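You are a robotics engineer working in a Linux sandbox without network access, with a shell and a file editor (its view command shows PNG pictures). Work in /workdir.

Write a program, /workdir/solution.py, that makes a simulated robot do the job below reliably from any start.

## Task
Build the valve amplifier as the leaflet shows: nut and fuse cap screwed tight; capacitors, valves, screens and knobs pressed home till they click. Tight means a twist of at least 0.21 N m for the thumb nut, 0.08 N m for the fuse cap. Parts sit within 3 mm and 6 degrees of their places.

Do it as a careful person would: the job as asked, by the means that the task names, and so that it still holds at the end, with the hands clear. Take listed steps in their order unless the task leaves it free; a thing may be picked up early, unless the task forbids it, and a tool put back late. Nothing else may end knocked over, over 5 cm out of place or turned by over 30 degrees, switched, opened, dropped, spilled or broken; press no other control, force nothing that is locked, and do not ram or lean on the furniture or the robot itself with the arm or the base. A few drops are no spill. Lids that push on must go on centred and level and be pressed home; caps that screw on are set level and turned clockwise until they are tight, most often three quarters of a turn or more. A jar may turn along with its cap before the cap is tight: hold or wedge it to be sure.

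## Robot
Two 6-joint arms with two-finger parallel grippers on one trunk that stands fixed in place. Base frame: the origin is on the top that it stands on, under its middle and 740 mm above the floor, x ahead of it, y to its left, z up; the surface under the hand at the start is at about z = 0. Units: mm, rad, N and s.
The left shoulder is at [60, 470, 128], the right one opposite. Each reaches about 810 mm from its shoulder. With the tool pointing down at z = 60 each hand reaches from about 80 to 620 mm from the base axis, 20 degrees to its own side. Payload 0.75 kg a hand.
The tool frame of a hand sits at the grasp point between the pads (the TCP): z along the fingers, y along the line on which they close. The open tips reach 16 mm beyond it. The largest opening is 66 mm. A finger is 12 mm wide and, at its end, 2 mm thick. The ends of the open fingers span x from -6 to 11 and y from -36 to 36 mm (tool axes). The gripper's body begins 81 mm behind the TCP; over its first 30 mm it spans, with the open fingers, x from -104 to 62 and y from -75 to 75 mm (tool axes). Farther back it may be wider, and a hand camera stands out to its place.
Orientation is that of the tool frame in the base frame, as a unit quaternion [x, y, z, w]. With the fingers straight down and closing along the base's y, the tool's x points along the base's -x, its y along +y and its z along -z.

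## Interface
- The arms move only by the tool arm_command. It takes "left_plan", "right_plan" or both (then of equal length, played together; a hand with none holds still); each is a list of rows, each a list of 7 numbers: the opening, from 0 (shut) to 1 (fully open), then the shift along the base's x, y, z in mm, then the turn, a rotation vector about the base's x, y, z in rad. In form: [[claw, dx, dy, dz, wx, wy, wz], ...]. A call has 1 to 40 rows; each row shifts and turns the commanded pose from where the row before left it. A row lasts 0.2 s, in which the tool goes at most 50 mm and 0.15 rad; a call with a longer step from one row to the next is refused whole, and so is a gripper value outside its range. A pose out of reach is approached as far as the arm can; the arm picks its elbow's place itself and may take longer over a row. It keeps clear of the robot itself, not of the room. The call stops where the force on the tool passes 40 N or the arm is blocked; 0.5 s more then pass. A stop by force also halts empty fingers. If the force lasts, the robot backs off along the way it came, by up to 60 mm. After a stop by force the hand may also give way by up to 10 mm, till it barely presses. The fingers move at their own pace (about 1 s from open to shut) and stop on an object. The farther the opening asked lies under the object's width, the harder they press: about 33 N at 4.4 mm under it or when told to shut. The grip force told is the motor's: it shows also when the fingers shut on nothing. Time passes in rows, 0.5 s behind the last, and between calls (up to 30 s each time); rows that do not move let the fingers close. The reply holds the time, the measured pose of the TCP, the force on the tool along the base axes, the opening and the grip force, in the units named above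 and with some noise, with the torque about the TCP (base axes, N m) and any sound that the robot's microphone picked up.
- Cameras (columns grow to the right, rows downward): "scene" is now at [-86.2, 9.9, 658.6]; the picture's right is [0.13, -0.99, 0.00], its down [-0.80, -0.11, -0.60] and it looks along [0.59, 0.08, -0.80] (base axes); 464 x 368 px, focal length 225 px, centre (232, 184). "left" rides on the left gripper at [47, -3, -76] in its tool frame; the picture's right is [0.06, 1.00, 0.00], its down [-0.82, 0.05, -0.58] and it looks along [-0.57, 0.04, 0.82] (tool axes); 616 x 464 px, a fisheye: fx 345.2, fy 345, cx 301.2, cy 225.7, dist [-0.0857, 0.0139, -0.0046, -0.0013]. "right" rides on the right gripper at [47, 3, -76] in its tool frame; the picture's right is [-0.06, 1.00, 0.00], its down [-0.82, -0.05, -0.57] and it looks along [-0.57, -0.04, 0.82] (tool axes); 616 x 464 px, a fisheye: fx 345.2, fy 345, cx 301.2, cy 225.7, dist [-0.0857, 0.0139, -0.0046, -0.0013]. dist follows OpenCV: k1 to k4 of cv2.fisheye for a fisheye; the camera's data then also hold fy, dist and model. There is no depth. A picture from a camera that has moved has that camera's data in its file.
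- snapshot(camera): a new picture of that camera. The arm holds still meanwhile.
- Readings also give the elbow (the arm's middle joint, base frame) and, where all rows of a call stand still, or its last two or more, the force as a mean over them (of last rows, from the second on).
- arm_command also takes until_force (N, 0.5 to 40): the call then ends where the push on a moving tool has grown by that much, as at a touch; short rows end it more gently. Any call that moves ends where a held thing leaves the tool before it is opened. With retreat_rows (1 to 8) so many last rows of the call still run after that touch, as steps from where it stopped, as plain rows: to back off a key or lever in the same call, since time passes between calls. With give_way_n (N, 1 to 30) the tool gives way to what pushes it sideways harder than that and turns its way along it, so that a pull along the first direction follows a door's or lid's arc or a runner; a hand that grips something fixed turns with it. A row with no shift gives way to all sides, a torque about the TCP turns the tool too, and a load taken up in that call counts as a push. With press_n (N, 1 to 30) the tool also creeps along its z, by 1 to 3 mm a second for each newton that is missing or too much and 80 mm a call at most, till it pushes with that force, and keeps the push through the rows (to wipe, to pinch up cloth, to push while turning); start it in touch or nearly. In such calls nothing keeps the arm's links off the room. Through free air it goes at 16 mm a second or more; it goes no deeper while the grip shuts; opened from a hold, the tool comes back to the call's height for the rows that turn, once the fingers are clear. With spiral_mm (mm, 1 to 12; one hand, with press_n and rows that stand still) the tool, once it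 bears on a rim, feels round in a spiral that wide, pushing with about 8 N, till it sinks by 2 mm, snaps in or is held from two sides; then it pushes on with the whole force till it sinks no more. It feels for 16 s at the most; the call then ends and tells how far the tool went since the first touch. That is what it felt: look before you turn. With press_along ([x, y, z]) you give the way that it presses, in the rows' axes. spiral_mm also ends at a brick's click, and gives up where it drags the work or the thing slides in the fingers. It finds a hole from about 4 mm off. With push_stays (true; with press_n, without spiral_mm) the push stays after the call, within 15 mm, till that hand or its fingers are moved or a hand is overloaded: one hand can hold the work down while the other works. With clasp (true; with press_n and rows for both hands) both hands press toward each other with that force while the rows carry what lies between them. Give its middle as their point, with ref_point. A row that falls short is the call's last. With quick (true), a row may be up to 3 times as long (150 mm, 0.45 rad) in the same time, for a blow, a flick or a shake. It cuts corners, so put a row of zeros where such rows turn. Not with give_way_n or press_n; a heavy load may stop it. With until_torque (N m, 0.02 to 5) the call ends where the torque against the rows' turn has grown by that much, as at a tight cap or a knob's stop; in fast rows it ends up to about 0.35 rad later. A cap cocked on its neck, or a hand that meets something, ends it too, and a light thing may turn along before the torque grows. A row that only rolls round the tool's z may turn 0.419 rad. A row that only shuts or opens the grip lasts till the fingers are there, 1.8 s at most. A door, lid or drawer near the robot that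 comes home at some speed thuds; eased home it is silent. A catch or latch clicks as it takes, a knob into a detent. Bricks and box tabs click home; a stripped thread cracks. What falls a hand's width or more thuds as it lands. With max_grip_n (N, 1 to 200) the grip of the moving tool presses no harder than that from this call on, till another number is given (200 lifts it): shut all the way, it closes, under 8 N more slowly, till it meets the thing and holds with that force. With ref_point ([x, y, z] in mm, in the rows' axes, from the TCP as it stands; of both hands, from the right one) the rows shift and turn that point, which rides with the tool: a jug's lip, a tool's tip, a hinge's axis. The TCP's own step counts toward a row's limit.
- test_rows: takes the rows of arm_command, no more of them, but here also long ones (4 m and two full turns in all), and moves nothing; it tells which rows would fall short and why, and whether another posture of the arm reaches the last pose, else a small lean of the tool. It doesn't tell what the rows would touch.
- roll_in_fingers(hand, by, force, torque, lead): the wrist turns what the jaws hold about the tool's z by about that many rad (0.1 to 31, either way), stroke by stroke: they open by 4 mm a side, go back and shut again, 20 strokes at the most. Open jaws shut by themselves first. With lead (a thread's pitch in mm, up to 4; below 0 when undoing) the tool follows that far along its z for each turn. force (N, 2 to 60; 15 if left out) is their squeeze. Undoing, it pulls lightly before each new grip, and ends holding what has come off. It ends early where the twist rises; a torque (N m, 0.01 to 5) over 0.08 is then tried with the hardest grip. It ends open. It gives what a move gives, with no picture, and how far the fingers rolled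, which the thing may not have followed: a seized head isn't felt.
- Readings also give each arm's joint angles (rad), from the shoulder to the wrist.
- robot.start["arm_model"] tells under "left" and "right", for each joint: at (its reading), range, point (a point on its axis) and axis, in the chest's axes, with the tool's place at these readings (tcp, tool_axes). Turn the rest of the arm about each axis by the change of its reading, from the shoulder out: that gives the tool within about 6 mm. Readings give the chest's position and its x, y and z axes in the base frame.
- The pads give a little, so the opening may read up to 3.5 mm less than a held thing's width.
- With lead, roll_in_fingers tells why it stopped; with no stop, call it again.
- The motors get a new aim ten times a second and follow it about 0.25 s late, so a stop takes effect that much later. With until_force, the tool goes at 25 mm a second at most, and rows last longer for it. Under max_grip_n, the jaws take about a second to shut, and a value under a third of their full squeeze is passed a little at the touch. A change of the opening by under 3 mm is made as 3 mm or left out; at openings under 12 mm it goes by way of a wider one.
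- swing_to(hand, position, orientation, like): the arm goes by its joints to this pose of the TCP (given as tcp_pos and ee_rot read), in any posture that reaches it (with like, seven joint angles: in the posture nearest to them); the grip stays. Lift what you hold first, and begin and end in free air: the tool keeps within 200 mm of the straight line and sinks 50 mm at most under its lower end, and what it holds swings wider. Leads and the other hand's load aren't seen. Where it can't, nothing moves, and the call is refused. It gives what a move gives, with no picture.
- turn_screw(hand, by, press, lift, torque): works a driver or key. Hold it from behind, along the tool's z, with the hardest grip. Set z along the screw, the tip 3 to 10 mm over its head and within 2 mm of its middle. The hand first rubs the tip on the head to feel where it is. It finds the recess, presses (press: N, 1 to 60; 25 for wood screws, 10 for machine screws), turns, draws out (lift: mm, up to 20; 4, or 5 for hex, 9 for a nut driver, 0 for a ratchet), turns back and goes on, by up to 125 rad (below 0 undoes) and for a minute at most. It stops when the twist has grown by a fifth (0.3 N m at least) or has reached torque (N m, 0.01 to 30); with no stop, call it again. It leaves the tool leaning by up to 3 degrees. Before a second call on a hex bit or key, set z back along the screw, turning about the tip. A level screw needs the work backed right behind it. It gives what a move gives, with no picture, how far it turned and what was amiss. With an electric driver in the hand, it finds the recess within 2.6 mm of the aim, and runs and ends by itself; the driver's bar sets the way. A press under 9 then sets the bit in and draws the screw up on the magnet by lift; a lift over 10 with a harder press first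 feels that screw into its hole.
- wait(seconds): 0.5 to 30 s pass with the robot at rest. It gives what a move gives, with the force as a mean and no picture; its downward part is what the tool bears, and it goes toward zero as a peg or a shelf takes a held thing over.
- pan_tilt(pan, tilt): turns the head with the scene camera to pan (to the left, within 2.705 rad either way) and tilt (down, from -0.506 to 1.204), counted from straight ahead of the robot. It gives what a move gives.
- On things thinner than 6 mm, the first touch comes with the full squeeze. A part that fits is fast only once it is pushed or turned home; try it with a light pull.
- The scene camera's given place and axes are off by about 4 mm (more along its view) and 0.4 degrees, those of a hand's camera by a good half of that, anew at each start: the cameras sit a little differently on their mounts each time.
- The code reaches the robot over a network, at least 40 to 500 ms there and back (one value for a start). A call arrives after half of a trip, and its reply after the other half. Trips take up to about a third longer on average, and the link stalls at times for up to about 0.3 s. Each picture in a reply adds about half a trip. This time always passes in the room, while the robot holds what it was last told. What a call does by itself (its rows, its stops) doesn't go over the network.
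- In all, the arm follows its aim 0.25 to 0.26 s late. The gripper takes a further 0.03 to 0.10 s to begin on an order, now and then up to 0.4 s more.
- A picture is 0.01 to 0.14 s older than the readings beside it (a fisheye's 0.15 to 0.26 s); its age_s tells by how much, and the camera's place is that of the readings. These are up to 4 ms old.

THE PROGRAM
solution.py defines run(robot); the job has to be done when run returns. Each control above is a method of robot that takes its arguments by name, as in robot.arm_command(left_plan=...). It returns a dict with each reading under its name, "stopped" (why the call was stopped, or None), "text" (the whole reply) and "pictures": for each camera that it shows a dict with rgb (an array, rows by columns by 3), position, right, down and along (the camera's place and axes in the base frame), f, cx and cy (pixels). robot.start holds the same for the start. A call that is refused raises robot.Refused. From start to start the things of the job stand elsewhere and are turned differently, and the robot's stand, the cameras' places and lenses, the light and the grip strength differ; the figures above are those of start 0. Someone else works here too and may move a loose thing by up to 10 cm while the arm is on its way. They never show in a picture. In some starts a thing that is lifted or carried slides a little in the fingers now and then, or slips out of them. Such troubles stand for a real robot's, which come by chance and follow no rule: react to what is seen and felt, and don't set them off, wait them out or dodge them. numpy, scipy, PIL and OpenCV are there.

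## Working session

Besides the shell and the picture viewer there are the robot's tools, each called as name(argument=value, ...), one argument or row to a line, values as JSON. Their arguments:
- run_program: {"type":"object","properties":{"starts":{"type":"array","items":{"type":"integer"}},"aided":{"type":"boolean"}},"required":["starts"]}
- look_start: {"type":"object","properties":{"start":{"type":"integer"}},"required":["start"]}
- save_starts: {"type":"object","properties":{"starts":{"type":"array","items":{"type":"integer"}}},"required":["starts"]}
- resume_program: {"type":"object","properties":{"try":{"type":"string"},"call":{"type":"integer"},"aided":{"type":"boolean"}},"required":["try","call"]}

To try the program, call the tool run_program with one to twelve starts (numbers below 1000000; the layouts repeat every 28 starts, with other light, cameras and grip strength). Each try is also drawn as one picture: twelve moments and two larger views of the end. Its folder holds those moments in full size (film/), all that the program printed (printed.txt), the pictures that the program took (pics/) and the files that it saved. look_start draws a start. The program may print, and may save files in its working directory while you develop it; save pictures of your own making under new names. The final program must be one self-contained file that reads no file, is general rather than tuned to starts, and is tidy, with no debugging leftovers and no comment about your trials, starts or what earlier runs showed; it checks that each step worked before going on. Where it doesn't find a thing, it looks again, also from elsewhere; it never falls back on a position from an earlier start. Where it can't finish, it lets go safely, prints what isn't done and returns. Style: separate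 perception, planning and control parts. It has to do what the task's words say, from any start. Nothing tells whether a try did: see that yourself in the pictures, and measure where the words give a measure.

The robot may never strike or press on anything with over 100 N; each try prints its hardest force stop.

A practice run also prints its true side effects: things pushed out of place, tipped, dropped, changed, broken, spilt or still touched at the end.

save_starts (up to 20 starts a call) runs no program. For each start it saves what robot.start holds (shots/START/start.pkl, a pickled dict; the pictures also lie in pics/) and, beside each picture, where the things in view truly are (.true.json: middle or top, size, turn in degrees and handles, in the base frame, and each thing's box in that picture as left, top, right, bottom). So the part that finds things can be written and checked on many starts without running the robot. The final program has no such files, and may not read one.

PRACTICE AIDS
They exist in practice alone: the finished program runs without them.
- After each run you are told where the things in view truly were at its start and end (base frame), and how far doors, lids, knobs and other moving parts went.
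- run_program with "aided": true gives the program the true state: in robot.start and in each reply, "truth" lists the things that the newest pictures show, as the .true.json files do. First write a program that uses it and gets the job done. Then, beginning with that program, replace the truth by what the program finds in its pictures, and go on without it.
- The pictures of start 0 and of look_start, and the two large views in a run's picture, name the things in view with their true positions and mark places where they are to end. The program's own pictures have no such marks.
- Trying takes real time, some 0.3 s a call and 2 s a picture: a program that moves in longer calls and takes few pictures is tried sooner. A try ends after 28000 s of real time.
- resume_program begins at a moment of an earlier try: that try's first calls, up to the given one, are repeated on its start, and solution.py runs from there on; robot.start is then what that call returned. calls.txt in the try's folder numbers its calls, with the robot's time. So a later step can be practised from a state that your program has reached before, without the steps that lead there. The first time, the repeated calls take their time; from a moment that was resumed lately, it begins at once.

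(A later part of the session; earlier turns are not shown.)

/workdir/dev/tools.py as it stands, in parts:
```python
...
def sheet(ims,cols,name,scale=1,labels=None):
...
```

run_program(
  starts=[421,422,423,427,428,433,434,436,437,438,441,444],
  aided=false,
)

```text
start 421: the program ran to its end; ended at 556 s after 243 calls; force stops 0; side effects: none; picture: runs/027_start421/film.png
truly, at the start (base frame, mm): amplifier chassis middle [320.0, 61.0, 46.0], turned 10.0 degrees; ring transformer middle [298.0, 507.0, 15.0], turned 96.0 degrees; clamp disc middle [413.0, 263.0, 6.0], turned 0.0 degrees; fuse middle [288.0, -119.0, 20.0], turned -74.0 degrees; thumb nut middle [610.0, -238.0, 7.0], turned -95.0 degrees; blue capacitor middle [366.0, -101.0, 15.0], turned -103.0 degrees; blue capacitor middle [424.0, -223.0, 15.0], turned 45.0 degrees; red rectifier valve middle [442.0, -109.0, 13.0], turned 154.0 degrees; large black valve middle [409.0, 403.0, 16.0], turned 58.0 degrees; large black valve middle [266.0, 421.0, 16.0], turned 41.0 degrees; small green valve middle [141.0, 249.0, 10.0], turned -150.0 degrees; valve screen middle [245.0, -255.0, 15.0], turned 72.0 degrees; small green valve middle [438.0, -330.0, 10.0], turned -46.0 degrees; valve screen middle [548.0, 383.0, 15.0], turned 5.0 degrees; small green valve middle [322.0, 259.0, 10.0], turned 51.0 degrees; valve screen middle [530.0, -339.0, 15.0], turned 77.0 degrees
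truly, at the end (base frame, mm): amplifier chassis middle [320.0, 61.0, 46.0], turned 10.0 degrees; ring transformer middle [203.0, 102.0, 55.0], turned 21.0 degrees; clamp disc middle [204.0, 102.0, 76.0], turned -36.0 degrees; fuse middle [288.0, -119.0, 20.0], turned -74.0 degrees; thumb nut middle [-10.0, 145.0, 7.0], turned 62.0 degrees; blue capacitor middle [366.0, -101.0, 15.0], turned -103.0 degrees; blue capacitor middle [424.0, -223.0, 15.0], turned 45.0 degrees; red rectifier valve middle [442.0, -109.0, 13.0], turned 154.0 degrees; large black valve middle [409.0, 403.0, 16.0], turned 58.0 degrees; large black valve middle [266.0, 421.0, 16.0], turned 41.0 degrees; small green valve middle [141.0, 249.0, 10.0], turned -150.0 degrees; valve screen middle [245.0, -255.0, 15.0], turned 72.0 degrees; small green valve middle [438.0, -330.0, 10.0], turned -46.0 degrees; valve screen middle [548.0, 383.0, 15.0], turned 5.0 degrees; small green valve middle [322.0, 259.0, 10.0], turned 51.0 degrees; valve screen middle [530.0, -339.0, 15.0], turned 77.0 degrees
Stopped, since no thumb nut is to be seen where a hand gets at it. Not done: thumb nut, fuse, fuse cap, C1, C2, V2, V3, V4, screen V2, screen V3, screen V4, V1, V5, V6, GAIN, TONE, LEVEL.

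start 422: the program ran to its end; ended at 2040 s after 1026 calls; force stops 0; side effects: none; picture: runs/027_start422/film.png
truly, at the start (base frame, mm): amplifier chassis middle [296.0, 2.0, 46.0], turned -83.0 degrees; ring transformer middle [97.0, 308.0, 15.0], turned -132.0 degrees; clamp disc middle [218.0, 266.0, 6.0], turned -173.0 degrees; fuse middle [225.0, -241.0, 20.0], turned -85.0 degrees; thumb nut middle [435.0, -318.0, 7.0], turned 105.0 degrees; blue capacitor middle [428.0, -236.0, 15.0], turned 24.0 degrees; blue capacitor middle [276.0, -402.0, 15.0], turned -41.0 degrees; red rectifier valve middle [352.0, -270.0, 13.0], turned 119.0 degrees; large black valve middle [382.0, 226.0, 16.0], turned -6.0 degrees; large black valve middle [507.0, 327.0, 16.0], turned -33.0 degrees; small green valve middle [320.0, 411.0, 10.0], turned 141.0 degrees; valve screen middle [87.0, -188.0, 15.0], turned -27.0 degrees; small green valve middle [113.0, -256.0, 10.0], turned -57.0 degrees; valve screen middle [103.0, 26.0, 15.0], turned -146.0 degrees; small green valve middle [530.0, 253.0, 10.0], turned 91.0 degrees; valve screen middle [279.0, -327.0, 15.0], turned 76.0 degrees
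truly, at the end (base frame, mm): amplifier chassis middle [296.0, 2.0, 46.0], turned -83.0 degrees; ring transformer middle [343.0, 116.0, 55.0], turned -80.0 degrees; clamp disc middle [344.0, 117.0, 75.0], turned -176.0 degrees; thumb nut middle [343.0, 116.0, 88.0], turned 143.0 degrees; blue capacitor middle [356.0, 29.0, 63.0], turned 1.0 degrees; blue capacitor middle [363.0, -35.0, 63.0], turned -12.0 degrees; red rectifier valve middle [274.0, 134.0, 71.0], turned 2.0 degrees; large black valve middle [300.0, -77.0, 80.0], turned 72.0 degrees; large black valve middle [307.0, -133.0, 80.0], turned 33.0 degrees; valve screen middle [281.0, 81.0, 66.0], turned 119.0 degrees; small green valve middle [287.0, 29.0, 63.0], turned 9.0 degrees; valve screen middle [287.0, 29.0, 66.0], turned 29.0 degrees; small green valve middle [281.0, 81.0, 63.0], turned -134.0 degrees; valve screen middle [293.0, -23.0, 66.0], turned 74.0 degrees; red knob middle [222.0, 63.0, 50.0], turned 68.0 degrees; blue knob middle [231.0, -6.0, 50.0], turned -43.0 degrees
The amplifier is built.

start 423: the program ran to its end; ended at 1824 s after 912 calls; force stops 0; side effects: none; picture: runs/027_start423/film.png
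truly, at the start (base frame, mm): amplifier chassis middle [298.0, 0.0, 46.0], turned -90.0 degrees; ring transformer middle [601.0, 290.0, 15.0], turned -89.0 degrees; clamp disc middle [177.0, 319.0, 6.0], turned 179.0 degrees; fuse middle [269.0, -200.0, 20.0], turned -89.0 degrees; thumb nut middle [458.0, -306.0, 7.0], turned 173.0 degrees; blue capacitor middle [354.0, -230.0, 15.0], turned 114.0 degrees; blue capacitor middle [249.0, -267.0, 15.0], turned 4.0 degrees; red rectifier valve middle [463.0, -242.0, 13.0], turned -7.0 degrees; large black valve middle [346.0, 302.0, 16.0], turned -23.0 degrees; large black valve middle [55.0, 128.0, 16.0], turned -122.0 degrees; small green valve middle [435.0, 64.0, 10.0], turned -115.0 degrees; valve screen middle [361.0, -335.0, 15.0], turned -95.0 degrees; small green valve middle [83.0, -202.0, 10.0], turned -115.0 degrees; valve screen middle [466.0, 409.0, 15.0], turned -60.0 degrees; small green valve middle [269.0, 390.0, 10.0], turned -142.0 degrees; valve screen middle [272.0, -365.0, 15.0], turned -125.0 degrees
truly, at the end (base frame, mm): amplifier chassis middle [298.0, 0.0, 46.0], turned -90.0 degrees; ring transformer middle [358.0, 109.0, 55.0], turned 76.0 degrees; clamp disc middle [359.0, 108.0, 75.0], turned 164.0 degrees; thumb nut middle [358.0, 108.0, 88.0], turned 117.0 degrees; blue capacitor middle [360.0, 20.0, 63.0], turned -54.0 degrees; blue capacitor middle [360.0, -45.0, 63.0], turned -30.0 degrees; red rectifier valve middle [292.0, 134.0, 71.0], turned -126.0 degrees; large black valve middle [292.0, -135.0, 80.0], turned 48.0 degrees; large black valve middle [292.0, -79.0, 80.0], turned 2.0 degrees; small green valve middle [292.0, 80.0, 63.0], turned 45.0 degrees; valve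 screen middle [292.0, 80.0, 66.0], turned -120.0 degrees; small green valve middle [292.0, 28.0, 63.0], turned 13.0 degrees; valve screen middle [292.0, 28.0, 66.0], turned -74.0 degrees; valve screen middle [292.0, -24.0, 66.0], turned -8.0 degrees; red knob middle [232.0, 70.0, 50.0], turned -88.0 degrees; blue knob middle [232.0, 0.0, 50.0], turned -148.0 degrees
The amplifier is built.

start 427: the program ran to its end; ended at 2006 s after 1008 calls; force stops 0; side effects: none; picture: runs/027_start427/film.png
truly, at the start (base frame, mm): amplifier chassis middle [269.0, 96.0, 46.0], turned -177.0 degrees; ring transformer middle [162.0, 290.0, 15.0], turned 5.0 degrees; clamp disc middle [607.0, 351.0, 6.0], turned 113.0 degrees; fuse middle [237.0, -79.0, 20.0], turned -104.0 degrees; thumb nut middle [398.0, -95.0, 7.0], turned -96.0 degrees; blue capacitor middle [391.0, -179.0, 15.0], turned 39.0 degrees; blue capacitor middle [335.0, -86.0, 15.0], turned -102.0 degrees; red rectifier valve middle [638.0, -228.0, 13.0], turned 16.0 degrees; large black valve middle [509.0, 459.0, 16.0], turned -121.0 degrees; large black valve middle [292.0, 381.0, 16.0], turned 154.0 degrees; small green valve middle [413.0, 257.0, 10.0], turned 11.0 degrees; valve screen middle [118.0, -289.0, 15.0], turned 64.0 degrees; small green valve middle [543.0, -188.0, 10.0], turned -90.0 degrees; valve screen middle [528.0, 364.0, 15.0], turned 109.0 degrees; small green valve middle [347.0, 291.0, 10.0], turned -147.0 degrees; valve screen middle [294.0, -340.0, 15.0], turned 143.0 degrees
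truly, at the end (base frame, mm): amplifier chassis middle [269.0, 96.0, 46.0], turned -177.0 degrees; ring transformer middle [381.0, 42.0, 55.0], turned -89.0 degrees; clamp disc middle [381.0, 42.0, 75.0], turned 35.0 degrees; thumb nut middle [381.0, 42.0, 88.0], turned 66.0 degrees; blue capacitor middle [228.0, 32.0, 63.0], turned 52.0 degrees; blue capacitor middle [293.0, 35.0, 63.0], turned -19.0 degrees; red rectifier valve middle [403.0, 109.0, 71.0], turned -23.0 degrees; large black valve middle [134.0, 95.0, 80.0], turned -42.0 degrees; large black valve middle [190.0, 98.0, 80.0], turned -162.0 degrees; valve screen middle [349.0, 106.0, 66.0], turned 12.0 degrees; valve screen middle [297.0, 104.0, 66.0], turned -10.0 degrees; valve screen middle [245.0, 101.0, 66.0], turned -1.0 degrees; red knob middle [336.0, 166.0, 50.0], turned -91.0 degrees; blue knob middle [266.0, 162.0, 50.0], turned -19.0 degrees; yellow knob middle [196.0, 158.0, 50.0], turned -59.0 degrees; fuse cap middle [155.0, 28.0, 64.0], turned -157.0 degrees
The amplifier is built.

start 428: the program ran to its end; ended at 1807 s after 906 calls; force stops 0; side effects: none; picture: runs/027_start428/film.png
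truly, at the start (base frame, mm): amplifier chassis middle [348.0, 50.0, 46.0], turned -90.0 degrees; ring transformer middle [406.0, 318.0, 15.0], turned -49.0 degrees; clamp disc middle [128.0, 179.0, 6.0], turned -34.0 degrees; fuse middle [267.0, -154.0, 20.0], turned -57.0 degrees; thumb nut middle [475.0, -302.0, 7.0], turned -67.0 degrees; blue capacitor middle [181.0, -155.0, 15.0], turned -72.0 degrees; blue capacitor middle [87.0, -185.0, 15.0], turned -97.0 degrees; red rectifier valve middle [459.0, -180.0, 13.0], turned -172.0 degrees; large black valve middle [307.0, 306.0, 16.0], turned -96.0 degrees; large black valve middle [397.0, 428.0, 16.0], turned 69.0 degrees; small green valve middle [236.0, 476.0, 10.0], turned -170.0 degrees; valve screen middle [205.0, -46.0, 15.0], turned -69.0 degrees; small green valve middle [220.0, -284.0, 10.0], turned -126.0 degrees; valve screen middle [219.0, 397.0, 15.0], turned -125.0 degrees; small green valve middle [481.0, 214.0, 10.0], turned 113.0 degrees; valve screen middle [554.0, -244.0, 15.0], turned -145.0 degrees
truly, at the end (base frame, mm): amplifier chassis middle [348.0, 50.0, 46.0], turned -90.0 degrees; ring transformer middle [408.0, 158.0, 55.0], turned -94.0 degrees; clamp disc middle [409.0, 158.0, 75.0], turned -28.0 degrees; thumb nut middle [408.0, 158.0, 88.0], turned 22.0 degrees; blue capacitor middle [410.0, 70.0, 63.0], turned -56.0 degrees; blue capacitor middle [410.0, 5.0, 63.0], turned -25.0 degrees; red rectifier valve middle [342.0, 184.0, 71.0], turned 3.0 degrees; large black valve middle [342.0, -29.0, 80.0], turned 46.0 degrees; large black valve middle [342.0, -85.0, 80.0], turned 4.0 degrees; valve screen middle [342.0, 130.0, 66.0], turned -36.0 degrees; valve screen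 middle [342.0, 78.0, 66.0], turned -64.0 degrees; valve screen middle [342.0, 26.0, 66.0], turned -60.0 degrees; red knob middle [282.0, 120.0, 50.0], turned -173.0 degrees; blue knob middle [282.0, 50.0, 50.0], turned -150.0 degrees; yellow knob middle [282.0, -20.0, 50.0], turned 74.0 degrees; fuse cap middle [410.0, -68.0, 64.0], turned -104.0 degrees
The amplifier is built.

start 433: the program ran to its end; ended at 2217 s after 956 calls; force stops 0; side effects: none; picture: runs/027_start433/film.png
truly, at the start (base frame, mm): amplifier chassis middle [341.0, 41.0, 46.0], turned -94.0 degrees; ring transformer middle [246.0, 513.0, 15.0], turned -157.0 degrees; clamp disc middle [129.0, 244.0, 6.0], turned -84.0 degrees; fuse middle [308.0, -169.0, 20.0], turned -87.0 degrees; thumb nut middle [552.0, -332.0, 7.0], turned -135.0 degrees; blue capacitor middle [281.0, -241.0, 15.0], turned 127.0 degrees; blue capacitor middle [140.0, 26.0, 15.0], turned -38.0 degrees; red rectifier valve middle [371.0, -214.0, 13.0], turned 89.0 degrees; large black valve middle [367.0, 345.0, 16.0], turned 69.0 degrees; large black valve middle [574.0, 426.0, 16.0], turned 142.0 degrees; small green valve middle [267.0, 277.0, 10.0], turned -171.0 degrees; valve screen middle [117.0, -230.0, 15.0], turned 177.0 degrees; small green valve middle [536.0, -243.0, 10.0], turned -53.0 degrees; valve screen middle [150.0, 120.0, 15.0], turned 47.0 degrees; small green valve middle [440.0, 252.0, 10.0], turned 158.0 degrees; valve screen middle [449.0, -173.0, 15.0], turned -179.0 degrees
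truly, at the end (base frame, mm): amplifier chassis middle [341.0, 41.0, 46.0], turned -94.0 degrees; ring transformer middle [409.0, 145.0, 55.0], turned 94.0 degrees; clamp disc middle [409.0, 145.0, 75.0], turned 2.0 degrees; thumb nut middle [408.0, 145.0, 88.0], turned -107.0 degrees; blue capacitor middle [400.0, -8.0, 63.0], turned -21.0 degrees; blue capacitor middle [404.0, 57.0, 63.0], turned 81.0 degrees; red rectifier valve middle [344.0, 175.0, 71.0], turned 12.0 degrees; large black valve middle [330.0, -37.0, 80.0], turned 133.0 degrees; large black valve middle [326.0, -93.0, 80.0], turned 146.0 degrees; small green valve middle [337.0, 70.0, 63.0], turned 42.0 degrees; valve screen middle [341.0, 121.0, 66.0], turned -34.0 degrees; valve screen middle [337.0, 70.0, 66.0], turned -69.0 degrees; valve screen middle [333.0, 18.0, 66.0], turned -54.0 degrees; red knob middle [280.0, 116.0, 50.0], turned 50.0 degrees; blue knob middle [275.0, 46.0, 50.0], turned 57.0 degrees; yellow knob middle [270.0, -24.0, 50.0], turned -26.0 degrees
The amplifier is built.

start 434: the program ran to its end; ended at 514 s after 219 calls; force stops 0; side effects: none; picture: runs/027_start434/film.png
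truly, at the start (base frame, mm): amplifier chassis middle [348.0, 50.0, 46.0], turned -90.0 degrees; ring transformer middle [363.0, 343.0, 15.0], turned -96.0 degrees; clamp disc middle [169.0, 210.0, 6.0], turned 141.0 degrees; fuse middle [391.0, -196.0, 20.0], turned -90.0 degrees; thumb nut middle [335.0, -237.0, 7.0], turned 111.0 degrees; blue capacitor middle [259.0, -216.0, 15.0], turned 16.0 degrees; blue capacitor middle [580.0, -233.0, 15.0], turned -8.0 degrees; red rectifier valve middle [206.0, -119.0, 13.0], turned -105.0 degrees; large black valve middle [255.0, 467.0, 16.0], turned 169.0 degrees; large black valve middle [357.0, 512.0, 16.0], turned 33.0 degrees; small green valve middle [324.0, 267.0, 10.0], turned 135.0 degrees; valve screen middle [164.0, 56.0, 15.0], turned 141.0 degrees; small green valve middle [317.0, -311.0, 10.0], turned -69.0 degrees; valve screen middle [447.0, 434.0, 15.0], turned 177.0 degrees; small green valve middle [397.0, 256.0, 10.0], turned -17.0 degrees; valve screen middle [389.0, -289.0, 15.0], turned -81.0 degrees
truly, at the end (base frame, mm): amplifier chassis middle [335.0, 45.0, 46.0], turned -87.0 degrees; ring transformer middle [389.0, 156.0, 55.0], turned -138.0 degrees; clamp disc middle [390.0, 156.0, 76.0], turned 144.0 degrees; fuse middle [391.0, -196.0, 20.0], turned -90.0 degrees; thumb nut middle [389.0, 156.0, 91.0], turned 72.0 degrees; blue capacitor middle [259.0, -216.0, 15.0], turned 16.0 degrees; blue capacitor middle [580.0, -233.0, 15.0], turned -8.0 degrees; red rectifier valve middle [206.0, -119.0, 13.0], turned -105.0 degrees; large black valve middle [255.0, 467.0, 16.0], turned 169.0 degrees; large black valve middle [357.0, 512.0, 16.0], turned 33.0 degrees; small green valve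 middle [324.0, 267.0, 10.0], turned 135.0 degrees; valve screen middle [164.0, 56.0, 15.0], turned 141.0 degrees; small green valve middle [317.0, -311.0, 10.0], turned -69.0 degrees; valve screen middle [447.0, 434.0, 15.0], turned 177.0 degrees; small green valve middle [397.0, 256.0, 10.0], turned -17.0 degrees; valve screen middle [389.0, -289.0, 15.0], turned -81.0 degrees
Stopped, since the left hand does not get where it is to be. Not done: thumb nut, fuse, fuse cap, C1, C2, V2, V3, V4, screen V2, screen V3, screen V4, V1, V5, V6, GAIN, TONE, LEVEL.

start 436: the program ran to its end; ended at 2281 s after 978 calls; force stops 0; side effects: none; picture: runs/027_start436/film.png
truly, at the start (base frame, mm): amplifier chassis middle [348.0, 50.0, 46.0], turned -90.0 degrees; ring transformer middle [571.0, 433.0, 15.0], turned 69.0 degrees; clamp disc middle [85.0, 157.0, 6.0], turned -159.0 degrees; fuse middle [209.0, -92.0, 20.0], turned -63.0 degrees; thumb nut middle [417.0, -253.0, 7.0], turned 107.0 degrees; blue capacitor middle [203.0, -195.0, 15.0], turned -143.0 degrees; blue capacitor middle [104.0, -280.0, 15.0], turned -49.0 degrees; red rectifier valve middle [519.0, -259.0, 13.0], turned -105.0 degrees; large black valve middle [244.0, 260.0, 16.0], turned 126.0 degrees; large black valve middle [445.0, 295.0, 16.0], turned 112.0 degrees; small green valve middle [374.0, 477.0, 10.0], turned -148.0 degrees; valve screen middle [291.0, -336.0, 15.0], turned -28.0 degrees; small green valve middle [454.0, -185.0, 10.0], turned -116.0 degrees; valve screen middle [342.0, 306.0, 15.0], turned -137.0 degrees; small green valve middle [243.0, 338.0, 10.0], turned -152.0 degrees; valve screen middle [449.0, -344.0, 15.0], turned 21.0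 degrees
truly, at the end (base frame, mm): amplifier chassis middle [348.0, 50.0, 46.0], turned -90.0 degrees; ring transformer middle [408.0, 158.0, 55.0], turned 8.0 degrees; clamp disc middle [409.0, 158.0, 75.0], turned -139.0 degrees; thumb nut middle [408.0, 158.0, 88.0], turned 85.0 degrees; blue capacitor middle [410.0, 70.0, 63.0], turned -52.0 degrees; blue capacitor middle [410.0, 5.0, 63.0], turned 50.0 degrees; red rectifier valve middle [342.0, 184.0, 71.0], turned -14.0 degrees; large black valve middle [342.0, -29.0, 80.0], turned 63.0 degrees; large black valve middle [342.0, -85.0, 80.0], turned -5.0 degrees; valve screen middle [342.0, 130.0, 66.0], turned -53.0 degrees; valve screen middle [342.0, 78.0, 66.0], turned -25.0 degrees; valve screen middle [342.0, 26.0, 66.0], turned 15.0 degrees; red knob middle [282.0, 120.0, 50.0], turned -160.0 degrees; blue knob middle [282.0, 50.0, 50.0], turned 178.0 degrees; yellow knob middle [282.0, -20.0, 50.0], turned -54.0 degrees; fuse cap middle [410.0, -68.0, 64.0], turned 26.0 degrees
The amplifier is built.

start 437: the program ran to its end; ended at 1998 s after 1014 calls; force stops 0; side effects: none; picture: runs/027_start437/film.png
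truly, at the start (base frame, mm): amplifier chassis middle [389.0, 43.0, 46.0], turned -91.0 degrees; ring transformer middle [213.0, 464.0, 15.0], turned 112.0 degrees; clamp disc middle [304.0, 304.0, 6.0], turned 27.0 degrees; fuse middle [322.0, -166.0, 20.0], turned -90.0 degrees; thumb nut middle [102.0, -317.0, 7.0], turned 147.0 degrees; blue capacitor middle [176.0, -160.0, 15.0], turned 174.0 degrees; blue capacitor middle [413.0, -367.0, 15.0], turned -54.0 degrees; red rectifier valve middle [270.0, -331.0, 13.0], turned -87.0 degrees; large black valve middle [533.0, 313.0, 16.0], turned -20.0 degrees; large black valve middle [130.0, 327.0, 16.0], turned 6.0 degrees; small green valve middle [150.0, 136.0, 10.0], turned -19.0 degrees; valve screen middle [140.0, 42.0, 15.0], turned 58.0 degrees; small green valve middle [269.0, -169.0, 10.0], turned -116.0 degrees; valve screen middle [433.0, 330.0, 15.0], turned 131.0 degrees; small green valve middle [553.0, 443.0, 10.0], turned 99.0 degrees; valve screen middle [294.0, -261.0, 15.0], turned -169.0 degrees
truly, at the end (base frame, mm): amplifier chassis middle [389.0, 43.0, 46.0], turned -91.0 degrees; ring transformer middle [450.0, 150.0, 55.0], turned -24.0 degrees; clamp disc middle [451.0, 151.0, 75.0], turned 37.0 degrees; thumb nut middle [451.0, 150.0, 88.0], turned 150.0 degrees; blue capacitor middle [451.0, 62.0, 63.0], turned 25.0 degrees; blue capacitor middle [450.0, -3.0, 63.0], turned 160.0 degrees; red rectifier valve middle [385.0, 177.0, 71.0], turned -29.0 degrees; large black valve middle [382.0, -36.0, 80.0], turned 34.0 degrees; large black valve middle [381.0, -92.0, 80.0], turned 59.0 degrees; valve screen middle [384.0, 123.0, 66.0], turned -155.0 degrees; valve screen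 middle [384.0, 71.0, 66.0], turned 21.0 degrees; valve screen middle [383.0, 19.0, 66.0], turned -9.0 degrees; red knob middle [324.0, 114.0, 50.0], turned -20.0 degrees; blue knob middle [323.0, 44.0, 50.0], turned 16.0 degrees; yellow knob middle [322.0, -26.0, 50.0], turned -39.0 degrees; fuse cap middle [449.0, -76.0, 64.0], turned -88.0 degrees
The amplifier is built.

start 438: the program ran to its end; ended at 2080 s after 958 calls; force stops 0; side effects: none; picture: runs/027_start438/film.png
truly, at the start (base frame, mm): amplifier chassis middle [228.0, 67.0, 46.0], turned 176.0 degrees; ring transformer middle [186.0, 263.0, 15.0], turned 82.0 degrees; clamp disc middle [417.0, 227.0, 6.0], turned -40.0 degrees; fuse middle [326.0, -97.0, 20.0], turned -114.0 degrees; thumb nut middle [327.0, -330.0, 7.0], turned 65.0 degrees; blue capacitor middle [90.0, -138.0, 15.0], turned -127.0 degrees; blue capacitor middle [312.0, -223.0, 15.0], turned 167.0 degrees; red rectifier valve middle [395.0, -272.0, 13.0], turned 114.0 degrees; large black valve middle [311.0, 237.0, 16.0], turned -67.0 degrees; large black valve middle [491.0, 320.0, 16.0], turned 101.0 degrees; small green valve middle [401.0, 374.0, 10.0], turned -133.0 degrees; valve screen middle [433.0, -185.0, 15.0], turned 152.0 degrees; small green valve middle [388.0, -86.0, 10.0], turned 55.0 degrees; valve screen middle [420.0, 476.0, 15.0], turned -179.0 degrees; small green valve middle [387.0, 304.0, 10.0], turned -36.0 degrees; valve screen middle [189.0, -210.0, 15.0], turned 36.0 degrees
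truly, at the end (base frame, mm): amplifier chassis middle [228.0, 67.0, 46.0], turned 176.0 degrees; ring transformer middle [331.0, 0.0, 55.0], turned -20.0 degrees; clamp disc middle [332.0, 0.0, 75.0], turned -151.0 degrees; thumb nut middle [332.0, 0.0, 88.0], turned 49.0 degrees; blue capacitor middle [244.0, 4.0, 63.0], turned 4.0 degrees; blue capacitor middle [179.0, 8.0, 63.0], turned -133.0 degrees; red rectifier valve middle [362.0, 64.0, 71.0], turned -46.0 degrees; large black valve middle [150.0, 78.0, 80.0], turned -64.0 degrees; large black valve middle [94.0, 82.0, 80.0], turned -13.0 degrees; valve screen middle [308.0, 68.0, 66.0], turned -149.0 degrees; valve screen middle [256.0, 71.0, 66.0], turned -118.0 degrees; valve screen middle [204.0, 75.0, 66.0], turned 32.0 degrees; red knob middle [302.0, 128.0, 50.0], turned -130.0 degrees; blue knob middle [232.0, 133.0, 50.0], turned -153.0 degrees; yellow knob middle [163.0, 138.0, 50.0], turned -18.0 degrees; fuse cap middle [106.0, 13.0, 64.0], turned 34.0 degrees
The amplifier is built.

start 441: the program ran to its end; ended at 1883 s after 922 calls; force stops 0; side effects: none; picture: runs/027_start441/film.png
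truly, at the start (base frame, mm): amplifier chassis middle [297.0, -12.0, 46.0], turned -89.0 degrees; ring transformer middle [378.0, 218.0, 15.0], turned -110.0 degrees; clamp disc middle [173.0, 327.0, 6.0], turned 19.0 degrees; fuse middle [214.0, -227.0, 20.0], turned -94.0 degrees; thumb nut middle [409.0, -281.0, 7.0], turned 2.0 degrees; blue capacitor middle [293.0, -386.0, 15.0], turned -112.0 degrees; blue capacitor middle [418.0, -345.0, 15.0], turned 26.0 degrees; red rectifier valve middle [104.0, -171.0, 13.0], turned -134.0 degrees; large black valve middle [355.0, 333.0, 16.0], turned 92.0 degrees; large black valve middle [281.0, 251.0, 16.0], turned 143.0 degrees; small green valve middle [299.0, 424.0, 10.0], turned 132.0 degrees; valve screen middle [177.0, -280.0, 15.0], turned 13.0 degrees; small green valve middle [108.0, 32.0, 10.0], turned -46.0 degrees; valve screen middle [479.0, 406.0, 15.0], turned 75.0 degrees; small green valve middle [530.0, 255.0, 10.0], turned 6.0 degrees; valve screen middle [520.0, -329.0, 15.0], turned -13.0 degrees
truly, at the end (base frame, mm): amplifier chassis middle [297.0, -13.0, 46.0], turned -89.0 degrees; ring transformer middle [355.0, 96.0, 55.0], turned -139.0 degrees; clamp disc middle [354.0, 96.0, 75.0], turned -24.0 degrees; thumb nut middle [354.0, 97.0, 88.0], turned -93.0 degrees; blue capacitor middle [360.0, -56.0, 63.0], turned 135.0 degrees; blue capacitor middle [358.0, 9.0, 63.0], turned -59.0 degrees; red rectifier valve middle [288.0, 121.0, 71.0], turned -129.0 degrees; large black valve middle [294.0, -148.0, 80.0], turned -7.0 degrees; large black valve middle [293.0, -92.0, 80.0], turned 7.0 degrees; valve screen middle [289.0, 67.0, 66.0], turned -15.0 degrees; small green valve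 middle [289.0, 67.0, 63.0], turned -48.0 degrees; valve screen middle [290.0, 15.0, 66.0], turned -111.0 degrees; small green valve middle [290.0, 15.0, 63.0], turned 6.0 degrees; valve screen middle [292.0, -37.0, 66.0], turned 46.0 degrees; red knob middle [229.0, 56.0, 50.0], turned 40.0 degrees; blue knob middle [231.0, -14.0, 50.0], turned 93.0 degrees
The amplifier is built.

start 444: the program ran to its end; ended at 1828 s after 921 calls; force stops 0; side effects: none; picture: runs/027_start444/film.png
truly, at the start (base frame, mm): amplifier chassis middle [226.0, 167.0, 46.0], turned 7.0 degrees; ring transformer middle [394.0, 464.0, 15.0], turned -121.0 degrees; clamp disc middle [335.0, 336.0, 6.0], turned -68.0 degrees; fuse middle [224.0, -132.0, 20.0], turned -106.0 degrees; thumb nut middle [369.0, -216.0, 7.0], turned 90.0 degrees; blue capacitor middle [149.0, -5.0, 15.0], turned 66.0 degrees; blue capacitor middle [416.0, -56.0, 15.0], turned 61.0 degrees; red rectifier valve middle [259.0, -16.0, 13.0], turned 56.0 degrees; large black valve middle [265.0, 328.0, 16.0], turned -86.0 degrees; large black valve middle [310.0, 525.0, 16.0], turned 113.0 degrees; small green valve middle [314.0, 424.0, 10.0], turned -169.0 degrees; valve screen middle [333.0, -6.0, 15.0], turned 151.0 degrees; small green valve middle [135.0, -136.0, 10.0], turned -154.0 degrees; valve screen middle [580.0, 373.0, 15.0], turned -165.0 degrees; small green valve middle [517.0, 407.0, 10.0], turned 103.0 degrees; valve screen middle [97.0, -259.0, 15.0], turned -89.0 degrees
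truly, at the end (base frame, mm): amplifier chassis middle [226.0, 167.0, 46.0], turned 7.0 degrees; ring transformer middle [112.0, 214.0, 55.0], turned 163.0 degrees; clamp disc middle [112.0, 214.0, 75.0], turned -121.0 degrees; thumb nut middle [112.0, 214.0, 88.0], turned 82.0 degrees; blue capacitor middle [199.0, 226.0, 63.0], turned -20.0 degrees; blue capacitor middle [263.0, 234.0, 63.0], turned 37.0 degrees; red rectifier valve middle [94.0, 145.0, 71.0], turned 7.0 degrees; large black valve middle [305.0, 170.0, 80.0], turned 7.0 degrees; large black valve middle [361.0, 177.0, 80.0], turned -133.0 degrees; small green valve middle [199.0, 158.0, 63.0], turned 8.0 degrees; valve screen middle [147.0, 152.0, 66.0], turned -88.0 degrees; valve screen middle [199.0, 158.0, 66.0], turned -28.0 degrees; small green valve middle [251.0, 164.0, 63.0], turned -35.0 degrees; valve screen middle [251.0, 164.0, 66.0], turned -74.0 degrees; red knob middle [164.0, 93.0, 50.0], turned 164.0 degrees; blue knob middle [234.0, 102.0, 50.0], turned 154.0 degrees
The amplifier is built.
```

View /workdir/runs/027_start421/film.png

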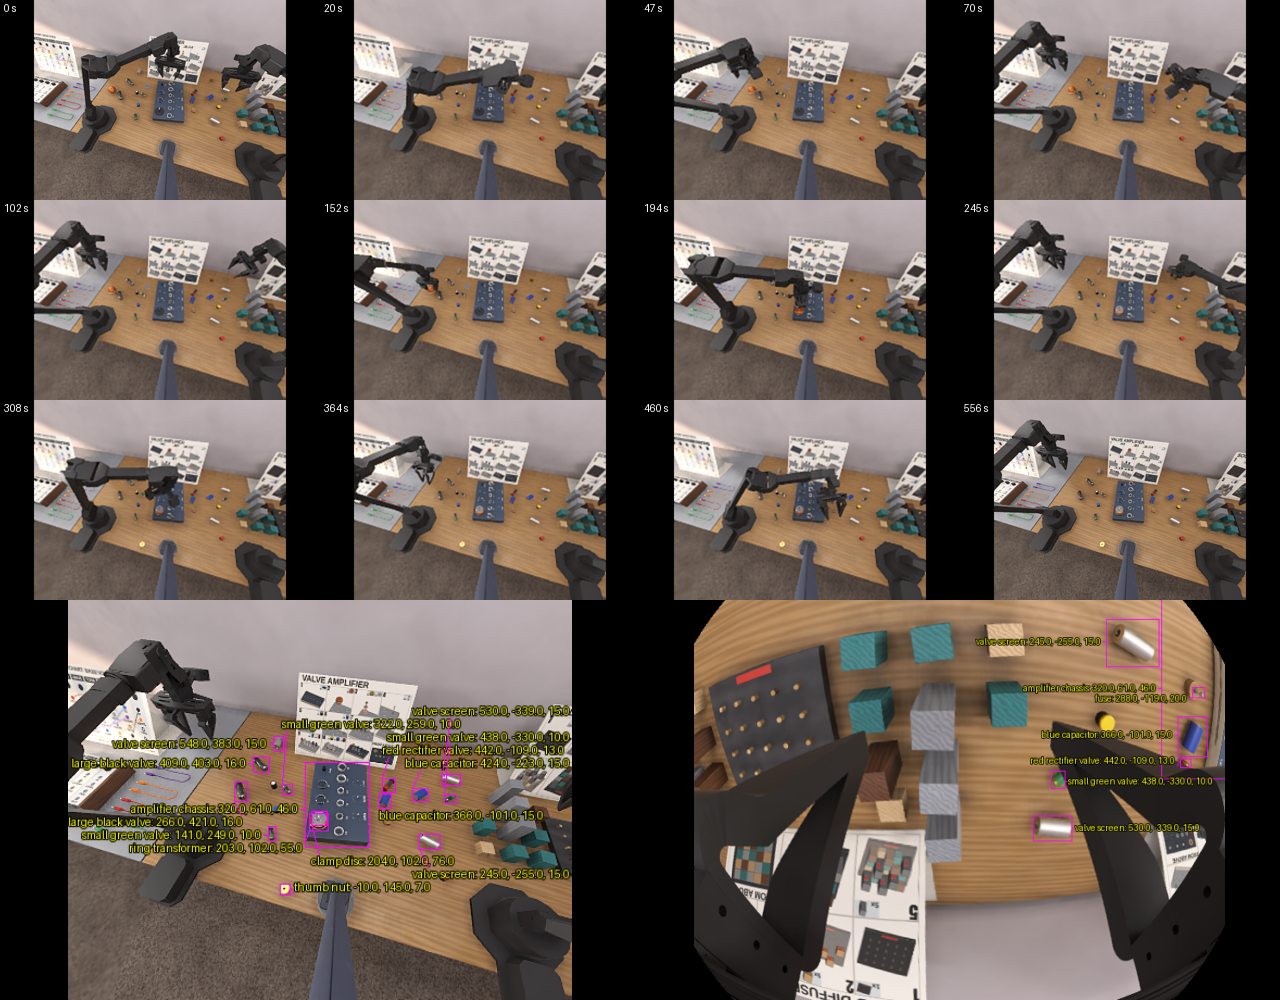

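```bash
cd /workdir/runs/027_start421; ls; ls pics | wc -l; ls pics | tr '\n' ' '; wc calls.txt; sed -n 1,3p calls.txt | cut -c1-400; sed -n 150,243p calls.txt | cut -c1-220
```

```text
calls.txt
film
film.png
pics
printed.txt
solution.py
184
000_left.json 000_left.png 000_right.json 000_right.png 000_scene.json 000_scene.png 004_scene.json 004_scene.png 006_left.json 006_left.png 009_left.json 009_left.png 012_left.json 012_left.png 014_left.json 014_left.png 017_left.json 017_left.png 020_left.json 020_left.png 022_left.json 022_left.png 025_left.json 025_left.png 027_left.json 027_left.png 030_left.json 030_left.png 032_left.json 032_left.png 035_left.json 035_left.png 037_left.json 037_left.png 042_right.json 042_right.png 044_right.json 044_right.png 047_right.json 047_right.png 050_right.json 050_right.png 052_right.json 052_right.png 055_right.json 055_right.png 057_right.json 057_right.png 060_right.json 060_right.png 062_right.json 062_right.png 065_right.json 065_right.png 068_right.json 068_right.png 072_left.json 072_left.png 083_left.json 083_left.png 092_left.json 092_left.png 103_left.json 103_left.png 112_left.json 112_left.png 124_right.json 124_right.png 141_left.json 141_left.png 151_left.json 151_left.png 154_left.json 154_left.png 156_left.json 156_left.png 158_left.json 158_left.png 160_left.json 160_left.png 163_left.json 163_left.png 165_left.json 165_left.png 167_left.json 167_left.png 169_left.json 169_left.png 172_left.json 172_left.png 174_left.json 174_left.png 176_left.json 176_left.png 178_left.json 178_left.png 182_right.json 182_right.png 184_right.json 184_right.png 186_right.json 186_right.png 190_left.json 190_left.png 192_left.json 192_left.png 194_left.json 194_left.png 196_left.json 196_left.png 198_left.json 198_left.png 201_left.json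 201_left.png 203_left.json 203_left.png 205_left.json 205_left.png 207_left.json 207_left.png 209_left.json 209_left.png 213_right.json 213_right.png 215_right.json 215_right.png 217_right.json 217_right.png 220_left.json 220_left.png 223_left.json 223_left.png 225_left.json 225_left.png 227_left.json 227_left.png 229_left.json 229_left.png 231_left.json 231_left.png 233_left.json 233_left.png 236_left.json 236_left.png 238_left.json 238_left.png 240_left.json 240_left.png 243_right.json 243_right.png 245_right.json 245_right.png 247_right.json 247_right.png 250_right.json 250_right.png 253_left.json 253_left.png 255_left.json 255_left.png 257_left.json 257_left.png 259_left.json 259_left.png 261_left.json 261_left.png 264_left.json 264_left.png 266_left.json 266_left.png 268_left.json 268_left.png 270_left.json 270_left.png 272_left.json 272_left.png 275_right.json 275_right.png 278_right.json 278_right.png 280_right.json 280_right.png 282_right.json 282_right.png  243  972 5410 calls.txt
1 3.1 s arm_command
2 5.6 s arm_command
3 6.0 s snapshot
150 348.6 s snapshot
151 351.7 s arm_command
152 352.1 s snapshot
153 354.8 s arm_command
154 355.2 s snapshot
155 361.2 s arm_command
156 363.9 s arm_command
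157 364.4 s snapshot
158 367.7 s arm_command
159 368.1 s snapshot
160 372.6 s arm_command
161 373.0 s snapshot
162 376.5 s arm_command
163 376.9 s snapshot
164 380.4 s arm_command
165 380.8 s snapshot
166 386.6 s arm_command
167 387.0 s snapshot
168 392.3 s arm_command
169 392.7 s snapshot
170 396.4 s arm_command
171 396.8 s snapshot
172 401.1 s arm_command
173 401.5 s snapshot
174 406.2 s arm_command
175 406.6 s snapshot
176 411.6 s arm_command
177 414.3 s arm_command
178 414.8 s snapshot
179 417.5 s arm_command
180 417.9 s snapshot
181 421.6 s arm_command
182 421.9 s snapshot
183 428.1 s arm_command
184 430.5 s arm_command
185 430.9 s snapshot
186 435.7 s arm_command
187 436.1 s snapshot
188 439.2 s arm_command
189 439.6 s snapshot
190 443.7 s arm_command
191 444.1 s snapshot
192 447.8 s arm_command
193 448.2 s snapshot
194 452.7 s arm_command
195 453.1 s snapshot
196 456.6 s arm_command
197 457.0 s snapshot
198 460.1 s arm_command
199 460.5 s snapshot
200 464.2 s arm_command
201 464.6 s snapshot
202 468.5 s arm_command
203 468.9 s snapshot
204 472.3 s arm_command
205 474.8 s arm_command
206 475.2 s snapshot
207 478.6 s arm_command
208 478.9 s snapshot
209 482.4 s arm_command
210 482.8 s snapshot
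211 486.4 s arm_command
212 486.7 s snapshot
213 492.6 s arm_command
214 495.4 s arm_command
215 495.7 s snapshot
216 498.6 s arm_command
217 499.0 s snapshot
218 503.2 s arm_command
219 503.5 s snapshot
220 506.6 s arm_command
221 507.0 s snapshot
222 511.1 s arm_command
223 511.5 s snapshot
224 515.2 s arm_command
225 515.6 s snapshot
226 518.6 s arm_command
227 518.9 s snapshot
228 522.9 s arm_command
229 523.2 s snapshot
230 527.0 s arm_command
231 527.5 s snapshot
232 531.0 s arm_command
233 531.3 s snapshot
234 536.1 s arm_command
235 539.2 s arm_command
236 539.6 s snapshot
237 542.7 s arm_command
238 543.0 s snapshot
239 546.8 s arm_command
240 547.1 s snapshot
241 550.1 s arm_command
242 550.5 s snapshot
243 556.1 s arm_command
```

```bash
cd /workdir/runs/027_start421; sed -n 108,150p calls.txt | tr '\n' ';'; ls film; cd /workdir/dev; cat tools.py; python3 - <<'EOF'
from tools import sheet
import numpy as np
from PIL import Image
d='/workdir/runs/027_start421/'
ims=[np.array(Image.open(d+'pics/%s.png'%n).convert('RGB')) for n in ('124_right','141_left','151_left','154_left')]
sheet(ims,2,'a421')
EOF
```

```text
108 254.7 s arm_command;109 257.4 s arm_command;110 259.1 s arm_command;111 261.0 s arm_command;112 266.4 s arm_command;113 270.4 s arm_command;114 270.8 s snapshot;115 273.1 s arm_command;116 274.8 s arm_command;117 277.0 s arm_command;118 278.9 s arm_command;119 280.9 s arm_command;120 283.2 s arm_command;121 284.9 s arm_command;122 286.9 s arm_command;123 287.3 s snapshot;124 290.3 s arm_command;125 290.7 s snapshot;126 293.9 s arm_command;127 294.2 s snapshot;128 298.8 s arm_command;129 299.2 s snapshot;130 303.7 s arm_command;131 304.1 s snapshot;132 308.0 s arm_command;133 308.4 s snapshot;134 312.6 s arm_command;135 313.0 s snapshot;136 315.9 s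 arm_command;137 316.3 s snapshot;138 320.6 s arm_command;139 321.0 s snapshot;140 324.3 s arm_command;141 324.7 s snapshot;142 329.9 s arm_command;143 330.2 s snapshot;144 333.8 s arm_command;145 334.1 s snapshot;146 340.9 s arm_command;147 341.3 s snapshot;148 345.7 s arm_command;149 348.2 s arm_command;150 348.6 s snapshot;00_0s.png
01_20s.png
02_47s.png
03_70s.png
04_102s.png
05_152s.png
06_194s.png
07_245s.png
08_308s.png
09_364s.png
10_460s.png
11_556s.png
import numpy as np, pickle, cv2
from scipy.spatial.transform import Rotation as Rot
import glob
class Lazy(dict):
    def __missing__(self,k):
        if k=='rgb': return cv2.imread(self['file'])[...,::-1].copy()
        raise KeyError(k)
def load(run):
    D=pickle.load(open(f'/workdir/runs/{run}/log.pkl','rb'))
    fs=sorted(glob.glob(f'/workdir/runs/{run}/pics/*.png'),key=lambda f:int(f.split('/')[-1].split('_')[0]))[3:]
    for e,f in zip([e for e in D['log'] if e['kind']=='snapshot' and 'data' in e],fs):
        if 'rgb' not in e['data']: e['data']=Lazy(e['data'],file=f)
    return D
def snaps(D,h=None):
    return [(e['h'],e['o']['pictures'][e['h']],e['last']) for e in D['log'] if e['kind']=='snap' and (e['h']==h if h else e['h']!='scene')]
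def campose(p):
    R=np.array([p['right'],p['down'],p['along']]).T
    u,_,vt=np.linalg.svd(R); return u@vt,np.array(p['position'])
def proj(p,X,R=None,t=None):
    if R is None: R,t=campose(p)
    Y=(X-t)@R
    if 'dist' not in p: return np.stack([p['f']*Y[...,0]/Y[...,2]+p['cx'],p['f']*Y[...,1]/Y[...,2]+p['cy']],-1)
    r=np.hypot(Y[...,0],Y[...,1])+1e-9; th=np.arctan2(r,Y[...,2]); k=p['dist']; t2=th*th
    d=th*(1+t2*(k[0]+t2*(k[1]+t2*(k[2]+t2*k[3]))))/r
    return np.stack([p['f']*Y[...,0]*d+p['cx'],p['fy']*Y[...,1]*d+p['cy']],-1)
def sheet(ims,cols,name,scale=1,labels=None):
    ims=[cv2.resize(i,None,fx=scale,fy=scale,interpolation=cv2.INTER_CUBIC if scale>1 else cv2.INTER_AREA) if scale!=1 else i for i in ims]
    h=max(i.shape[0] for i in ims);w=max(i.shape[1] for i in ims);rows=-(-len(ims)//cols)
    W=np.zeros((rows*h,cols*w,3),np.uint8)
    for k,i in enumerate(ims):
        if i.ndim==2: i=np.dstack([i]*3)
        W[k//cols*h:k//cols*h+i.shape[0],k%cols*w:k%cols*w+i.shape[1]]=i
        if labels: cv2.putText(W,str(labels[k]),(k%cols*w+3,k//cols*h+14),0,0.5,(255,255,0),1)
    cv2.imwrite('/workdir/v/'+name+'.png',W[...,::-1])
```

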